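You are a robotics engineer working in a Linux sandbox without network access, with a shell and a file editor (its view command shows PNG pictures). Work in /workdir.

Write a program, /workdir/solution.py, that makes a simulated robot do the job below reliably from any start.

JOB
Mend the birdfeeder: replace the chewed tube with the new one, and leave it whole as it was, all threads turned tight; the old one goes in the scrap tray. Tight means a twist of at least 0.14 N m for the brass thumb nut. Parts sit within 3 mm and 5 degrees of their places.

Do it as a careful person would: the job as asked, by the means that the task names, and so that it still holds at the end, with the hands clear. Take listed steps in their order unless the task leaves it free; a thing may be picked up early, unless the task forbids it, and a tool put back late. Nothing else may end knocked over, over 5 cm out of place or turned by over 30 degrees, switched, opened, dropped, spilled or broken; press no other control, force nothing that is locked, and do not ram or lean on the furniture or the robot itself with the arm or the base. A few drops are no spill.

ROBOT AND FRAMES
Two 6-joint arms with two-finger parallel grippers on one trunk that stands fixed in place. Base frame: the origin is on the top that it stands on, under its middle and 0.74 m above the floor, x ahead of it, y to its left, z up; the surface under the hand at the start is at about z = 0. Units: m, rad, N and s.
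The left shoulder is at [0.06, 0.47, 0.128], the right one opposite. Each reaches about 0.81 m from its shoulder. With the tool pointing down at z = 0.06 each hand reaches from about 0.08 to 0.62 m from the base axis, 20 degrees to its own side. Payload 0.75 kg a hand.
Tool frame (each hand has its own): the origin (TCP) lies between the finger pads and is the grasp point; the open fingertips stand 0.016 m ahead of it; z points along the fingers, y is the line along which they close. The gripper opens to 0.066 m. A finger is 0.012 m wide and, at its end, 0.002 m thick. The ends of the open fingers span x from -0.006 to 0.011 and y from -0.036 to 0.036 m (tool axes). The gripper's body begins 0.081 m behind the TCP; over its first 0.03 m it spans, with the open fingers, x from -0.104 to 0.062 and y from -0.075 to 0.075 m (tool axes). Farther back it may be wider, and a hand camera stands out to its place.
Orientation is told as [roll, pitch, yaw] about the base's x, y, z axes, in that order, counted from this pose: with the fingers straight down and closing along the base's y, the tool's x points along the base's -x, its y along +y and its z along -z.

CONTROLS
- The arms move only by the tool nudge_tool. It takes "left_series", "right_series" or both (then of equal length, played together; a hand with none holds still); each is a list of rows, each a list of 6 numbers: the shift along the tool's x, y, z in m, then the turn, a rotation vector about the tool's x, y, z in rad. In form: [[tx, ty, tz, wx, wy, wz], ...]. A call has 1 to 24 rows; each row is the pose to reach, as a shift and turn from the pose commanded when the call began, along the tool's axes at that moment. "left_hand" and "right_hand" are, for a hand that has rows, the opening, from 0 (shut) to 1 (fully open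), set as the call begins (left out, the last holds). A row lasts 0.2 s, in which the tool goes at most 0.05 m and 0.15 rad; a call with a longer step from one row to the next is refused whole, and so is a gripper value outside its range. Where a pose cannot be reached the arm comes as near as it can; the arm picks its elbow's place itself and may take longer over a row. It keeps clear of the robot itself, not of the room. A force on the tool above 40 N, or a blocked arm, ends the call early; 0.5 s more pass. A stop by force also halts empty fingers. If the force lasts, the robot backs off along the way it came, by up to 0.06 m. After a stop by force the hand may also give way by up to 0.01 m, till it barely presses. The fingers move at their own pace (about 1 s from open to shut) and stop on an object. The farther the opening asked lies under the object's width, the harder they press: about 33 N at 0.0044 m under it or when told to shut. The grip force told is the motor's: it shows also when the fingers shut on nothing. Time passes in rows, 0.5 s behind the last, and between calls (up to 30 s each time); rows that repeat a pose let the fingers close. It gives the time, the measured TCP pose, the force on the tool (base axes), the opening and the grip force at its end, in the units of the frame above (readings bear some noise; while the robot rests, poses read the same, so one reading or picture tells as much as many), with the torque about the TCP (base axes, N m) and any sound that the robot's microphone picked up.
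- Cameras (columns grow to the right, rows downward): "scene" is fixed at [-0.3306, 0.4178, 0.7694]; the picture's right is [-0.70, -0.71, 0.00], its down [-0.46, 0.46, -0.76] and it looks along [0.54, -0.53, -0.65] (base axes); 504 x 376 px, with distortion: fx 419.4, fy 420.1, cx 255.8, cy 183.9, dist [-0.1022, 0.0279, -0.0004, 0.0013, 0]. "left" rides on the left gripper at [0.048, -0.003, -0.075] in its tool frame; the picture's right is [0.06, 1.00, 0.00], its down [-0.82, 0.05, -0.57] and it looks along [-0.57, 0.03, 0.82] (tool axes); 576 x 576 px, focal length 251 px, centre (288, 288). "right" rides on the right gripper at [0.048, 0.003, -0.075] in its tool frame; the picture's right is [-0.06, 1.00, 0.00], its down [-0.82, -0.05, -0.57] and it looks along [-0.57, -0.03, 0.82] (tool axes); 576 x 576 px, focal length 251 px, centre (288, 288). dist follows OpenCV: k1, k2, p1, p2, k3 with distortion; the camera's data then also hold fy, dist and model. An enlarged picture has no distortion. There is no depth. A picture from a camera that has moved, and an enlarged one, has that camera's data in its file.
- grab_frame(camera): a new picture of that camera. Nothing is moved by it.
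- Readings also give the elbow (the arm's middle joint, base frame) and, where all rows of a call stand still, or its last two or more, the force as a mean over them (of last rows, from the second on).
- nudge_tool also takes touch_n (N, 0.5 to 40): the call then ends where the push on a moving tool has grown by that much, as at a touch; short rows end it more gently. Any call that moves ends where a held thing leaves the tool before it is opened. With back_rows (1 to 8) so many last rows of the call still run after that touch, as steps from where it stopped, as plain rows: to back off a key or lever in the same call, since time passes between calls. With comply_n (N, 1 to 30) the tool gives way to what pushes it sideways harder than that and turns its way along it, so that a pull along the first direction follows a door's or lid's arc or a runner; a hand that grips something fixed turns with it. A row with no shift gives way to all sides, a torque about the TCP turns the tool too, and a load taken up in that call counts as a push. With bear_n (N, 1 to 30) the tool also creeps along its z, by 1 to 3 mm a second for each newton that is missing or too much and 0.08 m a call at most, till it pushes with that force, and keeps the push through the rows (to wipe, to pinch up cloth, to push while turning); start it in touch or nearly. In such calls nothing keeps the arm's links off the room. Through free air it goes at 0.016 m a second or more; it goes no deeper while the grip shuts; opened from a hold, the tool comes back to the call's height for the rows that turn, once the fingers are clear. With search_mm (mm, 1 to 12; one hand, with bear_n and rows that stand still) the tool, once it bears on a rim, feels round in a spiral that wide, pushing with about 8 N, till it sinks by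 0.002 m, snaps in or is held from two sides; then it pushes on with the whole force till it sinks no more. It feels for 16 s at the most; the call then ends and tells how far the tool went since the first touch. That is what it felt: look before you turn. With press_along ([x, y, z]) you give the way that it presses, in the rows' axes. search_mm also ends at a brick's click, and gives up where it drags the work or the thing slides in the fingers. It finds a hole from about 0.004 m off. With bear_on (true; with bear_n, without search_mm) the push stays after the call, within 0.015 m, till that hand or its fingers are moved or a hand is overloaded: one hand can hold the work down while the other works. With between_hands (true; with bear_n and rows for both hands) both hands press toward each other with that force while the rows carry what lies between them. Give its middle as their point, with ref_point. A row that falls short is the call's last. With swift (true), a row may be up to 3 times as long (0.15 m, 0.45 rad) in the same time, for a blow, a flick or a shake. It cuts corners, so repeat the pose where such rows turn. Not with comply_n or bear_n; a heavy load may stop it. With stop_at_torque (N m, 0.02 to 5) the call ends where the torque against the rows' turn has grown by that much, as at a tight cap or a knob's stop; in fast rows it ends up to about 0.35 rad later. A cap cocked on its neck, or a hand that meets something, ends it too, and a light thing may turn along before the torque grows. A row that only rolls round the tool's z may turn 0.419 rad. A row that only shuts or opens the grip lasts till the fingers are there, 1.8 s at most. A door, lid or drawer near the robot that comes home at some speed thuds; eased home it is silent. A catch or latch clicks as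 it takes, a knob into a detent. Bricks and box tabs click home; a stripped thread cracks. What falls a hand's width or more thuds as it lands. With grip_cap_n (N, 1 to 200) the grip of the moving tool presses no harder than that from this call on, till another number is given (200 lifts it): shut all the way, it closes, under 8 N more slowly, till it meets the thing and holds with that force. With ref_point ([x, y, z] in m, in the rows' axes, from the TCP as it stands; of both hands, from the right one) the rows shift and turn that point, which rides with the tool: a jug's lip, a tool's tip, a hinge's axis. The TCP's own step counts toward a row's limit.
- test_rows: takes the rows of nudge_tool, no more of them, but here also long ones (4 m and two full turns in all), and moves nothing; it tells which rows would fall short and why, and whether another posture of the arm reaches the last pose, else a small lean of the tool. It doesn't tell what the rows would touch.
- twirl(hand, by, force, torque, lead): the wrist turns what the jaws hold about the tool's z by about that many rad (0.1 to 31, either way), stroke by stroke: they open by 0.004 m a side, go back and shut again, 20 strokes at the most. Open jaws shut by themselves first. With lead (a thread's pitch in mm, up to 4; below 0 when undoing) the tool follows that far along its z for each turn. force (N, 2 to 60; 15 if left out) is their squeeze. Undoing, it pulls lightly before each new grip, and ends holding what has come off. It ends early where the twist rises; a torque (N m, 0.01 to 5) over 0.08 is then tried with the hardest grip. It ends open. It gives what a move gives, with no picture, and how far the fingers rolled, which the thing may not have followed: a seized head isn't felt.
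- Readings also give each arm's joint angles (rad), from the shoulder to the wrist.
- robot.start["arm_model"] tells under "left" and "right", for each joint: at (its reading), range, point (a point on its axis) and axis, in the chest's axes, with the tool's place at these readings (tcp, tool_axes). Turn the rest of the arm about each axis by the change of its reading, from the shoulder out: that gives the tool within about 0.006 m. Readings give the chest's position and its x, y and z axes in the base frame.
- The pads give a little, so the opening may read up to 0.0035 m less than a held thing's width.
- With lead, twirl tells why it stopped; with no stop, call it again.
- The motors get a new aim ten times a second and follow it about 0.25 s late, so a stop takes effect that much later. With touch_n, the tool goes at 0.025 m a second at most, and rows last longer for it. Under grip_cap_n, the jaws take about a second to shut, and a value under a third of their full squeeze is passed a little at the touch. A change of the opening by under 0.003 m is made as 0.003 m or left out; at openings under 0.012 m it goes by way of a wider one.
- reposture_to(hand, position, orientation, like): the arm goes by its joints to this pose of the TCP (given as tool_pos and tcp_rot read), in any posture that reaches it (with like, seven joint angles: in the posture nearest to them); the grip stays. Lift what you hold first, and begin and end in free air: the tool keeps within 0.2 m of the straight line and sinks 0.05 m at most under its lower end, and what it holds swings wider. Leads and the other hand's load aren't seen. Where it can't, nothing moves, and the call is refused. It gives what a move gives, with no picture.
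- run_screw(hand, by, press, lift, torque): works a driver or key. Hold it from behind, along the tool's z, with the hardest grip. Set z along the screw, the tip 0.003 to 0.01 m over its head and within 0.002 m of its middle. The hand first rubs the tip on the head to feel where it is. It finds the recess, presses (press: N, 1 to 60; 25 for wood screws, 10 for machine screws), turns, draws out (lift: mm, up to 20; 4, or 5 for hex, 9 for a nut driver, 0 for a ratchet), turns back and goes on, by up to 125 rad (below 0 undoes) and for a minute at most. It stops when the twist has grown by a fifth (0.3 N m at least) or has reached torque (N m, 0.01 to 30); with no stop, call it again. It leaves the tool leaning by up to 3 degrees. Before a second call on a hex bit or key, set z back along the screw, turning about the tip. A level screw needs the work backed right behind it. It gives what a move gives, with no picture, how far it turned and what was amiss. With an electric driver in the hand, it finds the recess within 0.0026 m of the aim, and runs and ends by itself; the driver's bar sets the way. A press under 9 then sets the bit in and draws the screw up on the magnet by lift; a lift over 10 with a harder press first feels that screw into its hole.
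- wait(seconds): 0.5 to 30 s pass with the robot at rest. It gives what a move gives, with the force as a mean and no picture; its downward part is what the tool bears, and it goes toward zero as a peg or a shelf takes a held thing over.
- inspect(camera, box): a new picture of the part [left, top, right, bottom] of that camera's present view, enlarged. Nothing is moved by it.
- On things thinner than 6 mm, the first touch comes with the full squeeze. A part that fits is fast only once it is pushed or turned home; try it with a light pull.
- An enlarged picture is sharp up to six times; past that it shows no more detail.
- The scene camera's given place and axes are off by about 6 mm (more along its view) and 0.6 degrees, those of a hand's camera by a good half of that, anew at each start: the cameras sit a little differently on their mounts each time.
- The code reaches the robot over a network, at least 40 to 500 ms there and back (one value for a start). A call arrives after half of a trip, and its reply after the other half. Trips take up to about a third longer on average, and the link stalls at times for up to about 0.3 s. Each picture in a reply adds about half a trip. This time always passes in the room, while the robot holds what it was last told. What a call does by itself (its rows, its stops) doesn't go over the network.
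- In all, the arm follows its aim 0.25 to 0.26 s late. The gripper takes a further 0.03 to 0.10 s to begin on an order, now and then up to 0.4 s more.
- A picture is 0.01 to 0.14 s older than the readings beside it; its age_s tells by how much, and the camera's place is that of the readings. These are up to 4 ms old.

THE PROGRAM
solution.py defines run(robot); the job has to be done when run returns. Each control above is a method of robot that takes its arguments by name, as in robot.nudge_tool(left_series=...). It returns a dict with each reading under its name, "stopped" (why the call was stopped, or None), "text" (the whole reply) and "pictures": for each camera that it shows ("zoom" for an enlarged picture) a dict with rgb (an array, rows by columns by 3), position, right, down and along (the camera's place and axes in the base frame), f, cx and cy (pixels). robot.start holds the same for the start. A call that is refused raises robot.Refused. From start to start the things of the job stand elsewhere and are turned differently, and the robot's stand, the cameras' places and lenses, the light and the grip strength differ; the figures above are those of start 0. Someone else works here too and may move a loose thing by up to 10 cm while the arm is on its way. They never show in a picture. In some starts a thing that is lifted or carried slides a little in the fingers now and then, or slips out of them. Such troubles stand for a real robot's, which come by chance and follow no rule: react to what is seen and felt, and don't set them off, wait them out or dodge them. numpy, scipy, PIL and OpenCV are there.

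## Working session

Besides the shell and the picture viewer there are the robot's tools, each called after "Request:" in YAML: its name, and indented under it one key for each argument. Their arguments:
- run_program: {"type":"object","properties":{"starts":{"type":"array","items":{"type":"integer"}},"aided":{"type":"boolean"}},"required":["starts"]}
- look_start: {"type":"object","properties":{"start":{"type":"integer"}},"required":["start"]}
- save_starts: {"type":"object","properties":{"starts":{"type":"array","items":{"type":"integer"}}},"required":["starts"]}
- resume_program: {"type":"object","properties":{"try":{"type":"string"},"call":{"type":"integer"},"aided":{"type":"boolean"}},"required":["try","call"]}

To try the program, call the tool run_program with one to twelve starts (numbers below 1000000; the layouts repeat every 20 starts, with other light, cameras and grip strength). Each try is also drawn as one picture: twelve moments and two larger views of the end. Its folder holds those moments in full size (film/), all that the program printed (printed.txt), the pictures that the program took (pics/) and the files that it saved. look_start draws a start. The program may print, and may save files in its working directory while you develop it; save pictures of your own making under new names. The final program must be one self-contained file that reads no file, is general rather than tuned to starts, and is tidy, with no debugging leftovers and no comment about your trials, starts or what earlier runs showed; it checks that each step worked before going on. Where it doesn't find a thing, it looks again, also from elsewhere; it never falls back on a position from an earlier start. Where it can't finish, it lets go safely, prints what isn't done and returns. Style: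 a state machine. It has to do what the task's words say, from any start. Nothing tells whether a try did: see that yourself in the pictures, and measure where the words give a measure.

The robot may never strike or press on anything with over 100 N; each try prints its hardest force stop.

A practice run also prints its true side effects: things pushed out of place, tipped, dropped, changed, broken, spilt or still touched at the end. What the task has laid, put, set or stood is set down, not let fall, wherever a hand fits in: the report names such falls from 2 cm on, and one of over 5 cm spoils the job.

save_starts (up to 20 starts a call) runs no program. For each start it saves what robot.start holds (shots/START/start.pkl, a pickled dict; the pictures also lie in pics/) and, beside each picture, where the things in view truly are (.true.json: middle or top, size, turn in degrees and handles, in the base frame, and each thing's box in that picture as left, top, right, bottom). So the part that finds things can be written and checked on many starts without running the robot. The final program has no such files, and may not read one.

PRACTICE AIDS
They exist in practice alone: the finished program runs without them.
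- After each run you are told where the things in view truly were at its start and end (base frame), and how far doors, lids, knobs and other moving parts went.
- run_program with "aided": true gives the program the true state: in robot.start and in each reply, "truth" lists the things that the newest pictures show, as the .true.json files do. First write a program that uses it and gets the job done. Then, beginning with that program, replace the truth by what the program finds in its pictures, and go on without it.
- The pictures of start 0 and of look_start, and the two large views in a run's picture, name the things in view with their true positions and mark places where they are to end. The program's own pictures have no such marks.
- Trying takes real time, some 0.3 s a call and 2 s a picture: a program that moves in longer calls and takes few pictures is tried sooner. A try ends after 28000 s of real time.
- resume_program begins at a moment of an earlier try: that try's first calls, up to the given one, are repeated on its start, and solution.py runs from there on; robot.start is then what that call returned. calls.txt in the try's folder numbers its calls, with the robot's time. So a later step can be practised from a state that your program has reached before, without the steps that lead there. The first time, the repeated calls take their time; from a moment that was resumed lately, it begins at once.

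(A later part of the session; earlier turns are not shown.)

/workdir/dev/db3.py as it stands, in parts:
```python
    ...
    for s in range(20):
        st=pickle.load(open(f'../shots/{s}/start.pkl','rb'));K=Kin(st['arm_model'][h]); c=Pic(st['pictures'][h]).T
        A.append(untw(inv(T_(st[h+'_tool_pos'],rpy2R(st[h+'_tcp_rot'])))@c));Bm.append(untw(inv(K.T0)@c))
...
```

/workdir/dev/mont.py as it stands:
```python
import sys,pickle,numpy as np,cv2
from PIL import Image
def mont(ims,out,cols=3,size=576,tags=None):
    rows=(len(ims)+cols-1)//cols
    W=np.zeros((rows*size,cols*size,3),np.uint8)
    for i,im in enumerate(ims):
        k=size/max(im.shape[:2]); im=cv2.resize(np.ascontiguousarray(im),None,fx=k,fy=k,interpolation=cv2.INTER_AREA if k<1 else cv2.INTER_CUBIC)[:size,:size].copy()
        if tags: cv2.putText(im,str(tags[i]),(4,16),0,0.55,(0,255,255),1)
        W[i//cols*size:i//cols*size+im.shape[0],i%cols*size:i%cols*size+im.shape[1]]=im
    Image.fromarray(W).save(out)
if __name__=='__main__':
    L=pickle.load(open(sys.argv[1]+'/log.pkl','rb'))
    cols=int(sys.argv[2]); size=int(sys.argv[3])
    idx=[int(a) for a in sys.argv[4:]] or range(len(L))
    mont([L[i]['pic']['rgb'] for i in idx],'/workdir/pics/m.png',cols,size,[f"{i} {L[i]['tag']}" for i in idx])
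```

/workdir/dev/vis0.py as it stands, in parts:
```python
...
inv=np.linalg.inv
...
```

```bash
mkdir -p /workdir/dev/src && cd /workdir/dev/src && cat > 10_geometry.py <<'EOF'
import cv2
import numpy as np
from numpy.linalg import inv, norm
from scipy.spatial.transform import Rotation

MM = 0.001
DEG = np.pi / 180
UP = np.array([0.0, 0.0, 1.0])


# ---------------------------------------------------------------- geometry

def frame(position=(0, 0, 0), axes=np.eye(3)):
    pose = np.eye(4)
    pose[:3, :3], pose[:3, 3] = axes, position
    return pose


def turn(vector):
    return cv2.Rodrigues(np.asarray(vector, float))[0]


def twist(six):
    return frame(six[:3], turn(six[3:]))


def untwist(pose):
    return np.r_[pose[:3, 3], Rotation.from_matrix(pose[:3, :3]).as_rotvec()]


def apply(pose, points):
    return np.asarray(points, float) @ pose[:3, :3].T + pose[:3, 3]


def unit(vectors):
    return vectors / (norm(vectors, axis=-1, keepdims=True) + 1e-12)


def squared_up(axes):
    u, _, vt = np.linalg.svd(axes)
    return u @ vt


def raised(pose, height):
    return frame(UP * height) @ pose


def wrapped(angle, period=2 * np.pi):
    return (angle + period / 2) % period - period / 2


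def heading(vector):
    return np.arctan2(vector[1], vector[0])


def lean(pose):
    """The angle between a frame's z and the vertical."""
    return np.arccos(np.clip(pose[2, 2], -1, 1))


def upright(xy, z=0.0, yaw=0.0):
    return frame((xy[0], xy[1], z), turn(UP * yaw))


def hand_axes(yaw, pitch=0.0, roll=0.0):
    return Rotation.from_euler("xyz", (roll, pitch, yaw)).as_matrix() @ np.diag([-1.0, 1.0, -1.0])


def between(a, b, share):
    spin = untwist(b @ inv(a))[3:]
    return frame(a[:3, 3] + share * (b[:3, 3] - a[:3, 3]), turn(share * spin) @ a[:3, :3])


class Chain:
    """The kinematics of one arm."""

    def __init__(self, model, chest):
        self.live = [i for i, (low, high) in enumerate(model["range"]) if high > low]
        self.limits = np.array(model["range"])[self.live]
        self.rest = np.array(model["at"])[self.live]
        self.points = np.array(model["point"])[self.live] + chest
        self.axes = unit(np.array(model["axis"])[self.live])
        self.tool = frame(np.add(model["tcp"], chest), squared_up(np.transpose(model["tool_axes"])))
        self.shoulder = self.points[1]

    def forward(self, joints):
        """The tool's pose, and each joint's point and axis."""
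        pose, points, axes = np.eye(4), [], []
        for point, axis, angle in zip(self.points, self.axes, joints - self.rest):
            points.append(apply(pose, point))
            axes.append(pose[:3, :3] @ axis)
            spin = turn(axis * angle)
            pose = pose @ frame(point - spin @ point, spin)
        return pose @ self.tool, np.array(points), np.array(axes)

    def inverse(self, goal, joints):
        """The joint angles near the given ones that come closest to the goal."""
        for _ in range(40):
            pose, points, axes = self.forward(joints)
            miss = np.r_[goal[:3, 3] - pose[:3, 3], untwist(goal @ inv(pose))[3:]]
            if norm(miss) < 1e-6:
                break
            rates = np.c_[np.cross(axes, pose[:3, 3] - points), axes]
            step = np.linalg.solve(rates @ rates.T + 1e-5 * np.eye(6), rates @ miss)
            joints = np.clip(joints + step / max(1, abs(step).max() / 0.4), *self.limits.T)
        return joints
EOF
cat > 20_shapes.py <<'EOF'


# ---------------------------------------------------------------- what the things look like
#
# An edge is a function of the eye's place in the thing's frame. It gives points, tangents and
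# outward directions. It is listed with the picture channel in which it shows, and with +1 where
# that channel is higher inside than outside. Sizes here are in millimetres.

NEAR, FAR, ALL = 1, -1, 0


def ring(radius, z, half=ALL, count=48):
    angles = np.arange(count) * 2 * np.pi / count
    out = np.c_[np.cos(angles), np.sin(angles), np.zeros(count)]
    points = (out * radius + UP * z) * MM

    def edge(eye):
        keep = half * ((eye - points) * out).sum(1) >= 0
        return points[keep], np.cross(UP, out[keep]), out[keep]
    return edge


def flanks(radius, start, end, count=8):
    """The two outlines of a cylinder."""
    middles = np.linspace(start, end, count) * MM
    along = unit(middles[-1] - middles[0])

    def edge(eye):
        toward = eye - middles[0] - along * ((eye - middles[0]) @ along)
        cos = radius * MM / (norm(toward) + 1e-9)
        if cos > 0.9:
            return (np.zeros((0, 3)),) * 3
        across = np.cross(along, unit(toward)) * np.sqrt(1 - cos ** 2)
        out = np.repeat([cos * unit(toward) + across, cos * unit(toward) - across], count, 0)
        return np.tile(middles, (2, 1)) + radius * MM * out, np.tile(along, (2 * count, 1)), out
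    return edge


def sides(radius, low, high, count=8):
    return flanks(radius, (0, 0, low), (0, 0, high), count)


def line(start, end, outward, count=10):
    points = np.linspace(start, end, count) * MM
    along = unit(points[-1] - points[0])
    return lambda eye: (points, np.tile(along, (count, 1)), np.tile(outward, (count, 1)).astype(float))


EDGES = {
    "dish": [(ring(78, 22, FAR, 72), "green", 1), (ring(78, 22, NEAR, 72), "light", 1),
             (ring(74, 22, FAR, 72), "light", -1), (ring(34, 18, NEAR), "light", 1)],
    "roof": [(ring(65, 7, NEAR, 72), "orange", 1), (ring(65, 9, FAR, 72), "orange", 1),
             (ring(15, 30, NEAR, 32), "light", -1)],
    "nut": [(ring(12.8, 16, FAR), "brass", 1), (ring(12.8, 16, NEAR), "light", 1),
            (ring(12.8, 0, NEAR, 32), "brass", 1), (sides(13, 3, 14, 5), "brass", 1)],
    "old": [(sides(28, 25, 105, 12), "brass", 1)],
    "new": [(ring(28, 120), "light", 1)],
    "tray": [],
}

# The solids that hide what lies behind them: (low, high, radius below, radius above).
SOLIDS = {
    "dish": [],
    "roof": [(7, 9, 65, 65), (9, 30, 65, 15), (30, 46, 15, 15)],
    "nut": [(0, 16, 12.8, 12.8), (16, 19, 12, 4), (19, 38, 6, 6)],
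    "old": [(0, 120, 28, 28)],
    "new": [(0, 120, 28, 28)],
    "tray": [],
}

# One fingertip in the tool's frame, counted from its pad: the inner and the outer front corner,
# the back corner, and the ways along which the front and the back outline leave them.
TIP_FRONT, TIP_OUTER, TIP_BACK = np.array([[6.5, 0, 16], [6.5, 1.8, 16], [-3.1, 0, 16.3]])
FRONT_WAY, BACK_WAY = np.array([[0.2, 0.45, -1], [-0.2, 0.03, -1]])


def finger_edges(gap):
    edges = []
    for side in (1, -1):
        def place(point):
            return (point + (0, gap / MM / 2, 0)) * (1, side, 1)
        tip = TIP_BACK - TIP_FRONT
        edges += [line(place(TIP_OUTER + FRONT_WAY), place(TIP_OUTER + 14 * FRONT_WAY), (1, 0, 0)),
                  line(place(TIP_FRONT + 0.15 * tip), place(TIP_FRONT + 0.85 * tip), (0, -side, 0), 6),
                  line(place(TIP_BACK + 2 * BACK_WAY), place(TIP_BACK + 25 * BACK_WAY), (0, -side, 0))]
    return [(edge, "light", -1) for edge in edges]


def hidden(points, eye, solids, margin):
    """Which points lie behind the solids, grown by the margin, as seen from the eye."""
    out = np.zeros(len(points), bool)
    ray = eye - points
    climb = np.where(abs(ray[:, 2]) < 1e-9, 1e-9, ray[:, 2])
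    for low, high, below, above in np.reshape(solids, (-1, 4)) * MM:
        ends = (np.array([[low], [high]]) + min(margin, MM) / 2 * np.array([[-1], [1]]) - points[:, 2]) / climb
        first, last = np.maximum(ends.min(0), 0), np.minimum(ends.max(0), 1)
        slope = (above - below) / (high - low)
        r0, r1 = below + margin + slope * (points[:, 2] - low), slope * climb
        a = (ray[:, :2] ** 2).sum(1) - r1 ** 2
        b = (points[:, :2] * ray[:, :2]).sum(1) - r0 * r1
        c = (points[:, :2] ** 2).sum(1) - r0 ** 2
        for t in (first, last, np.clip(-b / (a + 1e-15), first, last)):
            out |= (last > first) & (a * t * t + 2 * b * t + c < 0)
    return out
EOF
cat > 30_picture.py <<'EOF'


# ---------------------------------------------------------------- pictures

class Picture:
    """A picture, its colour channels and the readings that go with it."""

    def __init__(self, camera, data, joints, gap):
        self.camera, self.joints, self.gap = camera, joints, gap
        self.f, self.centre = data["f"], np.array([data["cx"], data["cy"]]) - 0.5
        self.told = self.pose_in(data)
        rgb = np.asarray(data["rgb"], np.float32)
        if data.get("dist") is not None and np.any(data["dist"]):
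            lens = np.array([[self.f, 0, self.centre[0]], [0, data["fy"], self.centre[1]], [0, 0, 1]])
            plain = np.array([[self.f, 0, self.centre[0]], [0, self.f, self.centre[1]], [0, 0, 1]])
            rgb = cv2.undistort(rgb, lens, np.asarray(data["dist"], float), None, plain)
        self.size = np.array(rgb.shape[1::-1])
        self.rgb = cv2.GaussianBlur(rgb, (0, 0), 0.9)
        red, green, blue = np.moveaxis(np.log(self.rgb + 6), 2, 0)
        self.channels = {
            "orange": np.clip((red - green - 0.2) / 0.4, 0, 1),
            "green": np.clip((green - red + 0.05) / 0.4, 0, 1),
            "brass": np.clip((green - blue - 0.45) / 0.7, 0, 1),
            "light": 1.5 * np.log(self.rgb.mean(2) + 6),
        }

    @staticmethod
    def pose_in(data):
        return frame(data["position"], squared_up(np.c_[data["right"], data["down"], data["along"]]))

    def pixels(self, points):
        return self.centre + self.f * points[..., :2] / np.maximum(points[..., 2:], 1e-3)

    def shows(self, pixels, border=3):
        return ((pixels > border) & (pixels < self.size - 1 - border)).all(-1)

    @staticmethod
    def sample(image, pixels):
        return cv2.remap(image, pixels.astype(np.float32), None, cv2.INTER_LINEAR,
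                         borderMode=cv2.BORDER_REPLICATE)

    def steps(self, pixels, normals, channel, sign, reach, keep=4):
        """The places along each normal where the channel steps down, and how clear each step is."""
        offsets = np.arange(-reach - 1, reach + 1.1, 0.5)
        track = pixels[:, None] + offsets[None, :, None] * normals[:, None]
        beside = (normals[:, ::-1] * (1, -1))[:, None]

        def slope(image):
            profile = sum(self.sample(image, track + k * beside) for k in (-2, -1, 0, 1, 2)) / 5
            return profile[:, :-4] - profile[:, 4:]
        drop, change, offsets = sign * slope(self.channels[channel]), norm(slope(self.rgb), axis=2), offsets[2:-2]
        peaks = drop[:, 1:-1] * ((drop[:, 1:-1] > drop[:, :-2]) & (drop[:, 1:-1] >= drop[:, 2:]))
        best = np.argsort(-peaks, 1)[:, :keep]
        rows = np.arange(len(pixels))[:, None]
        clearness = np.clip((peaks[rows, best] - 0.04) / 0.2, 0, 1)
        around = np.clip(best[..., None] + 1 + np.arange(-3, 4), 1, len(offsets) - 2)
        at = np.take_along_axis(around, change[rows[..., None], around].argmax(2)[..., None], 2)[..., 0]
        before, top, after = change[rows, at - 1], change[rows, at], change[rows, at + 1]
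        shift = np.clip(0.5 * (before - after) / np.minimum(before - 2 * top + after, -1e-6), -1, 1)
        return offsets[at] + 0.5 * shift, clearness
EOF
cat > 40_world.py <<'EOF'


# ---------------------------------------------------------------- what is where

HANDS = ("left", "right")
BLOCKS = ([f"{hand} {what}" for hand in HANDS for what in ("joints", "sag", "camera")]
          + ["scene camera", "tremor"] + list(EDGES))


def spread(xy, z, tilt=0.0, yaw=0.0):
    """Standard deviations of a pose, from millimetres and degrees."""
    return np.array([xy * MM, xy * MM, z * MM, tilt * DEG, tilt * DEG, yaw * DEG])


class World:
    """One Kalman filter over the things' poses and the errors of the arms and the cameras.

    Every picture is fitted with the things' edges, so the robot calibrates itself as it works.
    A thing's pose is kept relative to its holder: the table (None), another thing or a hand.
    """

    def __init__(self, start):
        self.chains = {hand: Chain(start["arm_model"][hand], start["chest position"]) for hand in HANDS}
        self.joints = {hand: self.chains[hand].rest for hand in HANDS}
        self.gaps = {hand: start[f"{hand}_finger_gap"] for hand in HANDS}
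        self.mounts = {hand: inv(self.chains[hand].tool) @ Picture.pose_in(start["pictures"][hand])
                       for hand in HANDS}
        self.block = {name: slice(6 * i, 6 * i + 6) for i, name in enumerate(BLOCKS)}
        self.x = np.zeros(6 * len(BLOCKS))
        self.cov = np.zeros((len(self.x),) * 2)
        self.holder, self.base = {}, {}
        self.random = np.random.default_rng(0)
        for hand in HANDS:
            self.reset(f"{hand} joints", np.array([0.7, 0.7, 0.7, 2, 2, 2]) * DEG)
            self.reset(f"{hand} sag", np.array([0, 0.02, 0.02, 0.02, 0.03, 0]))
            self.reset(f"{hand} camera", spread(2.5, 3.5, 0.35, 0.35))
        self.reset("scene camera", spread(5, 9, 0.5, 0.5))

    def reset(self, name, deviations):
        block = self.block[name]
        self.x[block] = self.cov[block, :] = self.cov[:, block] = 0
        self.cov[block, block] = np.diag(np.square(deviations))

    def put(self, thing, pose, deviations, holder=None):
        """Start a thing's estimate afresh."""
        self.holder[thing], self.base[thing] = holder, inv(self.pose(holder)) @ pose
        self.reset(thing, deviations)

    def loosen(self, thing, deviations):
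        """Allow for the thing having moved by that much."""
        block = self.block[thing]
        self.cov[block, block] += np.diag(np.square(deviations))

    def joint_error(self, hand, joints, x=None):
        x = self.x if x is None else x
        pose, points, axes = self.chains[hand].forward(joints)
        lever = np.cross(axes, pose[:3, 3] - points)[:, 2]
        return x[self.block[f"{hand} joints"]] - x[self.block[f"{hand} sag"]] * lever

    def pose(self, name, x=None, picture=None):
        """The true pose of a thing or a hand."""
        x = self.x if x is None else x
        if name is None:
            return np.eye(4)
        if name not in HANDS:
            return self.pose(self.holder[name], x, picture) @ self.base[name] @ twist(x[self.block[name]])
        joints = (picture or self).joints[name]
        pose = self.chains[name].forward(joints + self.joint_error(name, joints, x))[0]
        return pose @ twist(x[self.block["tremor"]]) if picture and picture.camera == name else pose

    def camera(self, name, x=None, picture=None):
        x = self.x if x is None else x
        told = self.pose(name, x, picture) @ self.mounts[name] if name in HANDS else picture.told
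        return told @ twist(x[self.block[f"{name} camera"]])

    def picture(self, camera, data):
        if camera in HANDS:
            tool = Picture.pose_in(data) @ inv(self.mounts[camera])
            self.joints[camera] = self.chains[camera].inverse(tool, self.joints[camera])
        return Picture(camera, data, dict(self.joints), self.gaps.get(camera))

    def views(self, picture, things, x):
        """The things' poses in the camera's frame."""
        back = inv(self.camera(picture.camera, x, picture))
        return [back @ self.pose(thing, x, picture) for thing in things]

    def behind_fingers(self, picture, pixels, x):
        out = np.zeros(pixels.shape[:-1], bool)
        if picture.camera in HANDS:
            tool, = self.views(picture, [picture.camera], x)
            corners = np.array([TIP_OUTER + 70 * FRONT_WAY, TIP_OUTER, TIP_FRONT, TIP_BACK,
                                TIP_BACK + 70 * BACK_WAY]) * MM + (0, picture.gap / 2, 0)
            for side in (1, -1):
                outline = picture.pixels(apply(tool, corners * (1, side, 1)))
                inward = side * unit(np.diff(outline, axis=0))[:, ::-1] * (1, -1)
                depth = ((pixels[..., None, :] - outline[:-1]) * inward).sum(-1).min(-1)
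                out |= depth > -3 - 0.008 * picture.f
        return out

    def outline(self, picture, things, x):
        """The edges that should show, each with how its points move as its thing's view does."""
        others = {name: view for name, view in zip(self.holder, self.views(picture, self.holder, x))}
        edges = []
        for index, (thing, view) in enumerate(zip(things, self.views(picture, things, x))):
            for shape, channel, sign in finger_edges(picture.gap) if thing in HANDS else EDGES[thing]:
                points, tangents, outward = shape(inv(view)[:3, 3])
                seen = apply(view, points)
                pixels = picture.pixels(seen)
                keep = picture.shows(pixels) & (seen[:, 2] > 0.02)
                if thing not in HANDS:
                    keep &= ~self.behind_fingers(picture, pixels, x)
                    for other, pose in others.items():
                        back = inv(pose)
                        margin = -0.6 * MM if other == thing else 0.6 * MM
                        keep &= ~hidden(apply(back, seen), back[:3, 3], SOLIDS[other], margin)
                if keep.sum() < 3:
                    continue
                along = picture.pixels(apply(view, points + 1e-4 * tangents)) - pixels
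                away = picture.pixels(apply(view, points + 1e-4 * outward)) - pixels
                normals = unit(along[:, ::-1] * (1, -1))
                normals *= np.sign((normals * away).sum(1))[:, None]
                slant = -(normals * seen[:, :2]).sum(1) / seen[:, 2]
                push = picture.f / seen[:, 2:] * np.c_[normals, slant]
                edges.append({"thing": index, "channel": channel, "sign": sign, "pixels": pixels[keep],
                              "normals": normals[keep], "rates": np.c_[push, np.cross(seen, push)][keep],
                              "scale": MM * picture.f / seen[keep, 2]})
        return edges

    def view_rates(self, picture, things, x):
        """How each thing's pose in the camera's frame changes with the state."""
        backs = [inv(view) for view in self.views(picture, things, x)]
        names = {picture.camera, "tremor"}
        for name in things:
            while name is not None:
                names.add(name)
                name = self.holder.get(name)
        rates = np.zeros((len(things), 6, len(x)))
        for i in range(len(x)):
            if BLOCKS[i // 6].split()[0] in names and self.cov[i, i] > 0:
                for k, view in enumerate(self.views(picture, things, x + 1e-6 * np.eye(len(x))[i])):
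                    change = view @ backs[k] / 1e-6
                    rates[k, :, i] = *change[:3, 3], change[2, 1], change[0, 2], change[1, 0]
        return rates

    def likeliest(self, rates, places, clearness, noise, count=120):
        """A particle search for the state, of unit prior, that best explains the steps found."""
        _, sizes, ways = np.linalg.svd(rates / noise[:, None], full_matrices=False)
        ways = ways[:max(1, (sizes > 1).sum())]
        means = np.zeros((count, len(ways)))
        covs = np.tile(np.eye(len(ways)), (count, 1, 1))
        weights, each = np.ones(count), np.arange(count)
        for i in self.random.permutation(len(rates))[:240]:
            row = ways @ rates[i]
            pull = covs @ row
            variance = pull @ row + noise[i] ** 2
            misses = places[i] - (means @ row)[:, None]
            odds = clearness[i] * np.exp(-0.5 * misses ** 2 / variance[:, None]) / np.sqrt(variance)[:, None]
            odds = np.cumsum(np.c_[odds, np.full(count, 0.04 / noise[i])], 1)
            choice = (odds < self.random.random(count)[:, None] * odds[:, -1:]).sum(1)
            gain = pull * ((choice < misses.shape[1]) / variance)[:, None]
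            means += gain * misses[each, np.minimum(choice, misses.shape[1] - 1)][:, None]
            covs -= gain[:, :, None] * pull[:, None, :]
            weights *= np.sqrt(odds[:, -1])
            weights /= weights.sum()
            if (weights ** 2).sum() > 4 / count:
                drawn = self.random.choice(count, count, p=weights)
                means, covs, weights = means[drawn], covs[drawn], np.ones(count)
        return means[weights.argmax()] @ ways

    def match(self, picture, things):
        """Fit the things' edges: the new state, its covariance and the share found of each thing."""
        self.reset("tremor", spread(0.2, 0.3, 0.06, 0.06))
        values, vectors = np.linalg.eigh(self.cov)
        root = (vectors * np.sqrt(np.maximum(values, 0)))[:, values > 1e-14]
        state, size = np.zeros(root.shape[1]), root.shape[1]
        for stage, doubt in enumerate((1, 0.3, 0, 0)):
            x = self.x + root @ state
            edges = self.outline(picture, things, x)
            if not edges:
                return self.x, self.cov, dict.fromkeys(things, 0.0)
            if stage < 3:
                moves = self.view_rates(picture, things, x) @ root
            for edge in edges:
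                edge["rates"] = edge["rates"] @ moves[edge["thing"]]
                reach = int(min(4 + 0.4 * edge["scale"].max() + 3 * doubt * norm(edge["rates"], axis=1).max(), 90))
                edge["places"], edge["clearness"] = picture.steps(
                    edge["pixels"], edge["normals"], edge["channel"], edge["sign"], reach)
            rates, places, clearness, scale = (np.concatenate([edge[key] for edge in edges])
                                               for key in ("rates", "places", "clearness", "scale"))
            noise = np.hypot(0.7, 0.2 * scale)
            if doubt:
                state = state + doubt * self.likeliest(
                    doubt * rates, places, clearness, np.hypot(noise, 0.06 * doubt * norm(rates, axis=1)))
                continue
            # Each edge may also seem shifted outward as a whole, by blur and shading.
            member = np.repeat(np.arange(len(edges)), [len(edge["scale"]) for edge in edges])
            rates = np.c_[rates, np.eye(len(edges))[member] * np.hypot(0.25, 0.08 * scale)[:, None]]
            prior, step = np.r_[state, np.zeros(len(edges))], np.zeros(rates.shape[1])
            for _ in range(6):
                misses = (places - (rates @ step)[:, None]) / noise[:, None]
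                merit = np.sqrt(clearness) * np.maximum(1 - (misses / 3) ** 2, 0) ** 2
                weight = merit.max(1) / noise ** 2
                chosen = places[np.arange(len(places)), merit.argmax(1)]
                sure = np.eye(len(step)) + rates.T @ (rates * weight[:, None])
                step = np.linalg.solve(sure, rates.T @ (weight * chosen) - prior)
            state = state + step[:size]
        owner = np.array([edge["thing"] for edge in edges])[member]
        found = merit.max(1) > 0.3
        shares = {thing: found[owner == k].sum() / max(16, (owner == k).sum()) for k, thing in enumerate(things)}
        DEBUG.matched(picture, edges, chosen, found, shares)
        return self.x + root @ state, root @ inv(sure)[:size, :size] @ root.T, shares

    def see(self, picture, *things):
        """Update from a picture. Gives the things that were really there."""
        things = list(things)
        while things:
            x, cov, shares = self.match(picture, things)
            worst = min(things, key=shares.get)
            if shares[worst] >= 0.45:
                self.x, self.cov = x, cov
                break
            things.remove(worst)
        return things
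EOF
cd ..; cat > dbg.py <<'EOF'


import pickle
np.set_printoptions(precision=4, suppress=True, linewidth=220)
class _Debug:
    def __init__(s): s.ims=[]; s.tags=[]; s.save=False; s.n=0; s.verbose=False; s.tag=''
    def matched(s,picture,edges,chosen,found,shares):
        im=np.clip(255*(picture.rgb/255)**.8,0,255).astype(np.uint8).copy()
        px=np.concatenate([e['pixels'] for e in edges])
        for p,f in zip(px,found): cv2.circle(im,(int(round(p[0]*8)),int(round(p[1]*8))),12,(0,255,255) if f else (255,0,255),-1,cv2.LINE_AA,3)
        tag=f"{s.n} {s.tag} "+' '.join(f'{k}:{v:.2f}' for k,v in shares.items())
        if s.verbose: print('   match',picture.camera,tag)
        if s.save:
            cv2.putText(im,tag,(4,16),0,.5,(255,255,0)); cv2.imwrite(f'fit{s.n:03d}.jpg',im[...,::-1])
        else: s.ims.append(im); s.tags.append(tag)
        s.n+=1
DEBUG=_Debug()
EOF
cat > core.py <<'EOF'
import glob as _g
for _f in sorted(_g.glob('/workdir/dev/src/*.py'))+['/workdir/dev/dbg.py']: exec(compile(open(_f).read(),_f,'exec'))
from mont import mont
import json,time,sys
def start(s): return pickle.load(open(f'/workdir/shots/{s}/start.pkl','rb'))
def truth(s):
    t={}
    for c in ('scene','left','right'):
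        for x in json.load(open(f'/workdir/shots/{s}/pics/000_{c}.true.json'))['things']: t.setdefault(x['name'],x)
    return t
def show(idx=None,cols=4,size=480):
    idx=range(len(DEBUG.ims)) if idx is None else idx
    mont([DEBUG.ims[i] for i in idx],'/workdir/pics/m.png',cols,size,[DEBUG.tags[i] for i in idx])
EOF
cat > fing2.py <<'EOF'
# finger outline in 3-D, from many mounts and openings
from core import *
import core
from scipy.optimize import least_squares
P=[]
for s in range(20):
    st=start(s); w=World(st)
    for h in HANDS:
        pics=[Picture(h,st['pictures'][h],None,st[h+'_finger_gap'])]
        if s<2: pics+=[Picture(h,l['pic'],None,l['read'][h+'_finger_gap']) for l in pickle.load(open(f'../runs/004_start{s}/log.pkl','rb')) if l['tag']=='fing' and l['cam']==h]
        P.append(dict(s=s,h=h,w=w,pics=pics))
def setg(g):
    core.TIP_FRONT[:]=g[0],0,g[1]; core.TIP_OUTER[:]=g[0],1.8,g[1]; core.TIP_BACK[:]=g[0]-9.6,g[2],g[1]; core.FRONT_WAY[:2]=g[3:5]; core.BACK_WAY[:2]=g[5:7]
# first guess of the ways from corner pixels (left camera, gaps 40 and 20.2)
M=P[0]['w'].mounts['left']; pic=P[0]['pics'][2]
obs=[(40,-1,0,(0,232)),(40,1,0,(570,244)),(20.2,-1,0,(15,270)),(20.2,1,0,(554,270)),(65.9,-1,0,(0,193)),(65.9,1,0,(575,214)),(40,-1,1,(70,575)),(40,1,1,(508,575)),(20.2,-1,1,(176,575)),(20.2,1,1,(425,575)),(65.9,-1,1,(0,452))]
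cor=[(40,-1,(172,178),(175,235)),(40,1,(436,193),(425,246)),(65.9,-1,(84.5,174),(93,231)),(65.9,1,(520,198),(504,250))]
def r0(v):
    setg(v[:7]); V=inv(M@twist(np.r_[v[7:]*MM,0,0,0])); pr=lambda p,g,sd:pic.pixels(apply(V,(p+(0,g/2,0))*(1,sd,1)*MM)); out=[*v[7:],v[2]]
    for g,sd,k,u in obs:
        a=(core.TIP_OUTER,core.TIP_BACK)[k]; b=a+10*(core.FRONT_WAY,core.BACK_WAY)[k]; d=unit(pr(b,g,sd)-pr(a,g,sd)); e=u-pr(a,g,sd); out.append(d[0]*e[1]-d[1]*e[0])
    for g,sd,a,b in cor: out+=[*(pr(core.TIP_FRONT,g,sd)-a),*(pr(core.TIP_BACK,g,sd)-b)]
    return out
r=least_squares(r0,[6.5,16,0,.2,.45,-.2,.03,0,0,0]); print(r.x,np.abs(r.fun).max()); g=r.x[:7]
for it in range(3):
    setg(g); DEBUG.ims=[];DEBUG.tags=[]
    for p in P:
        w=p['w']=World(start(p['s'])); p['c']=[]
        for pic in p['pics']:
            pic.joints=w.joints
            if not w.see(pic,p['h']): print('miss',p['s'],p['h']); continue
            V=w.views(pic,[p['h']],w.x)[0]
            for k,(sh,_,_) in enumerate(finger_edges(pic.gap)):
                pts,t,o=sh(0); u=pic.pixels(apply(V,pts)); n=unit((pic.pixels(apply(V,pts+1e-4*t))-u)[:,::-1]*(1,-1)); n*=np.sign((n*(pic.pixels(apply(V,pts+1e-4*o))-u)).sum(1))[:,None]
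                pl,cl=pic.steps(u,n,'light',-1,3); p['c'].append((pic,k,u+pl[:,:1]*n,n*(cl[:,:1]>.3)*pic.shows(u)[:,None]))
        p['x']=w.x[w.block[p['h']+' camera']].copy()
    sd=spread(2.5,3.5,.3,.3)
    def res(p,x):
        V=inv(p['w'].mounts[p['h']]@twist(x*sd)); return np.concatenate([x]+[((pic.pixels(apply(V,FE(pic.gap)[k][0](0)[0]))-u)*n).sum(1)/.5 for pic,k,u,n in p['c']])
    import functools
    def R(v):
        global FE; setg(v[:7]); FE=functools.cache(finger_edges); return np.concatenate([res(p,x) for p,x in zip(P,v[7:].reshape(-1,6))])
    v=np.r_[g,np.concatenate([p['x']/sd for p in P])]; S=np.zeros((len(R(v)),len(v)));S[:,:7]=1;k=0
    for j,p in enumerate(P): n=len(res(p,p['x']));S[k:k+n,7+6*j:13+6*j]=1;k+=n
    r=least_squares(R,v,jac_sparsity=S,loss='soft_l1',x_scale='jac',max_nfev=60); g=r.x[:7]; X=r.x[7:].reshape(-1,6)*sd*1e3
    print(g,np.abs(r.fun).mean(),X.mean(0),X.std(0))
show(range(12))
EOF
time python3 fing2.py
```

```text
[ 6.8031 17.5022 -0.1177  0.1937  0.4296 -0.2547  0.0719 -2.6691 -0.1288 -0.0872] 6.929065027730587
[ 8.5526 15.3243 -0.1872  0.2052  0.4275 -0.3511  0.0963] 0.435483931710329 [ 0.2746 -0.044   0.0087  1.2724 -1.5535  0.6456] [1.8344 1.9787 4.4401 4.0355 6.765  4.6465]
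[ 8.7003 15.2148 -0.2003  0.2058  0.4243 -0.3659  0.1006] 0.3974363067828265 [ 0.0613 -0.1124 -0.0117  0.8312  0.1547  0.0247] [1.7012 2.0746 4.5059 2.1668 4.3576 3.7648]
[ 8.7043 15.1909 -0.2019  0.2055  0.4251 -0.3674  0.1013] 0.40153303201853 [ 0.0683 -0.1043 -0.032   0.79    0.1039  0.001 ] [1.7096 2.0778 4.5036 2.0111 4.1411 3.7819]
real	0m33.851s
user	0m42.346s
sys	0m0.813s
```

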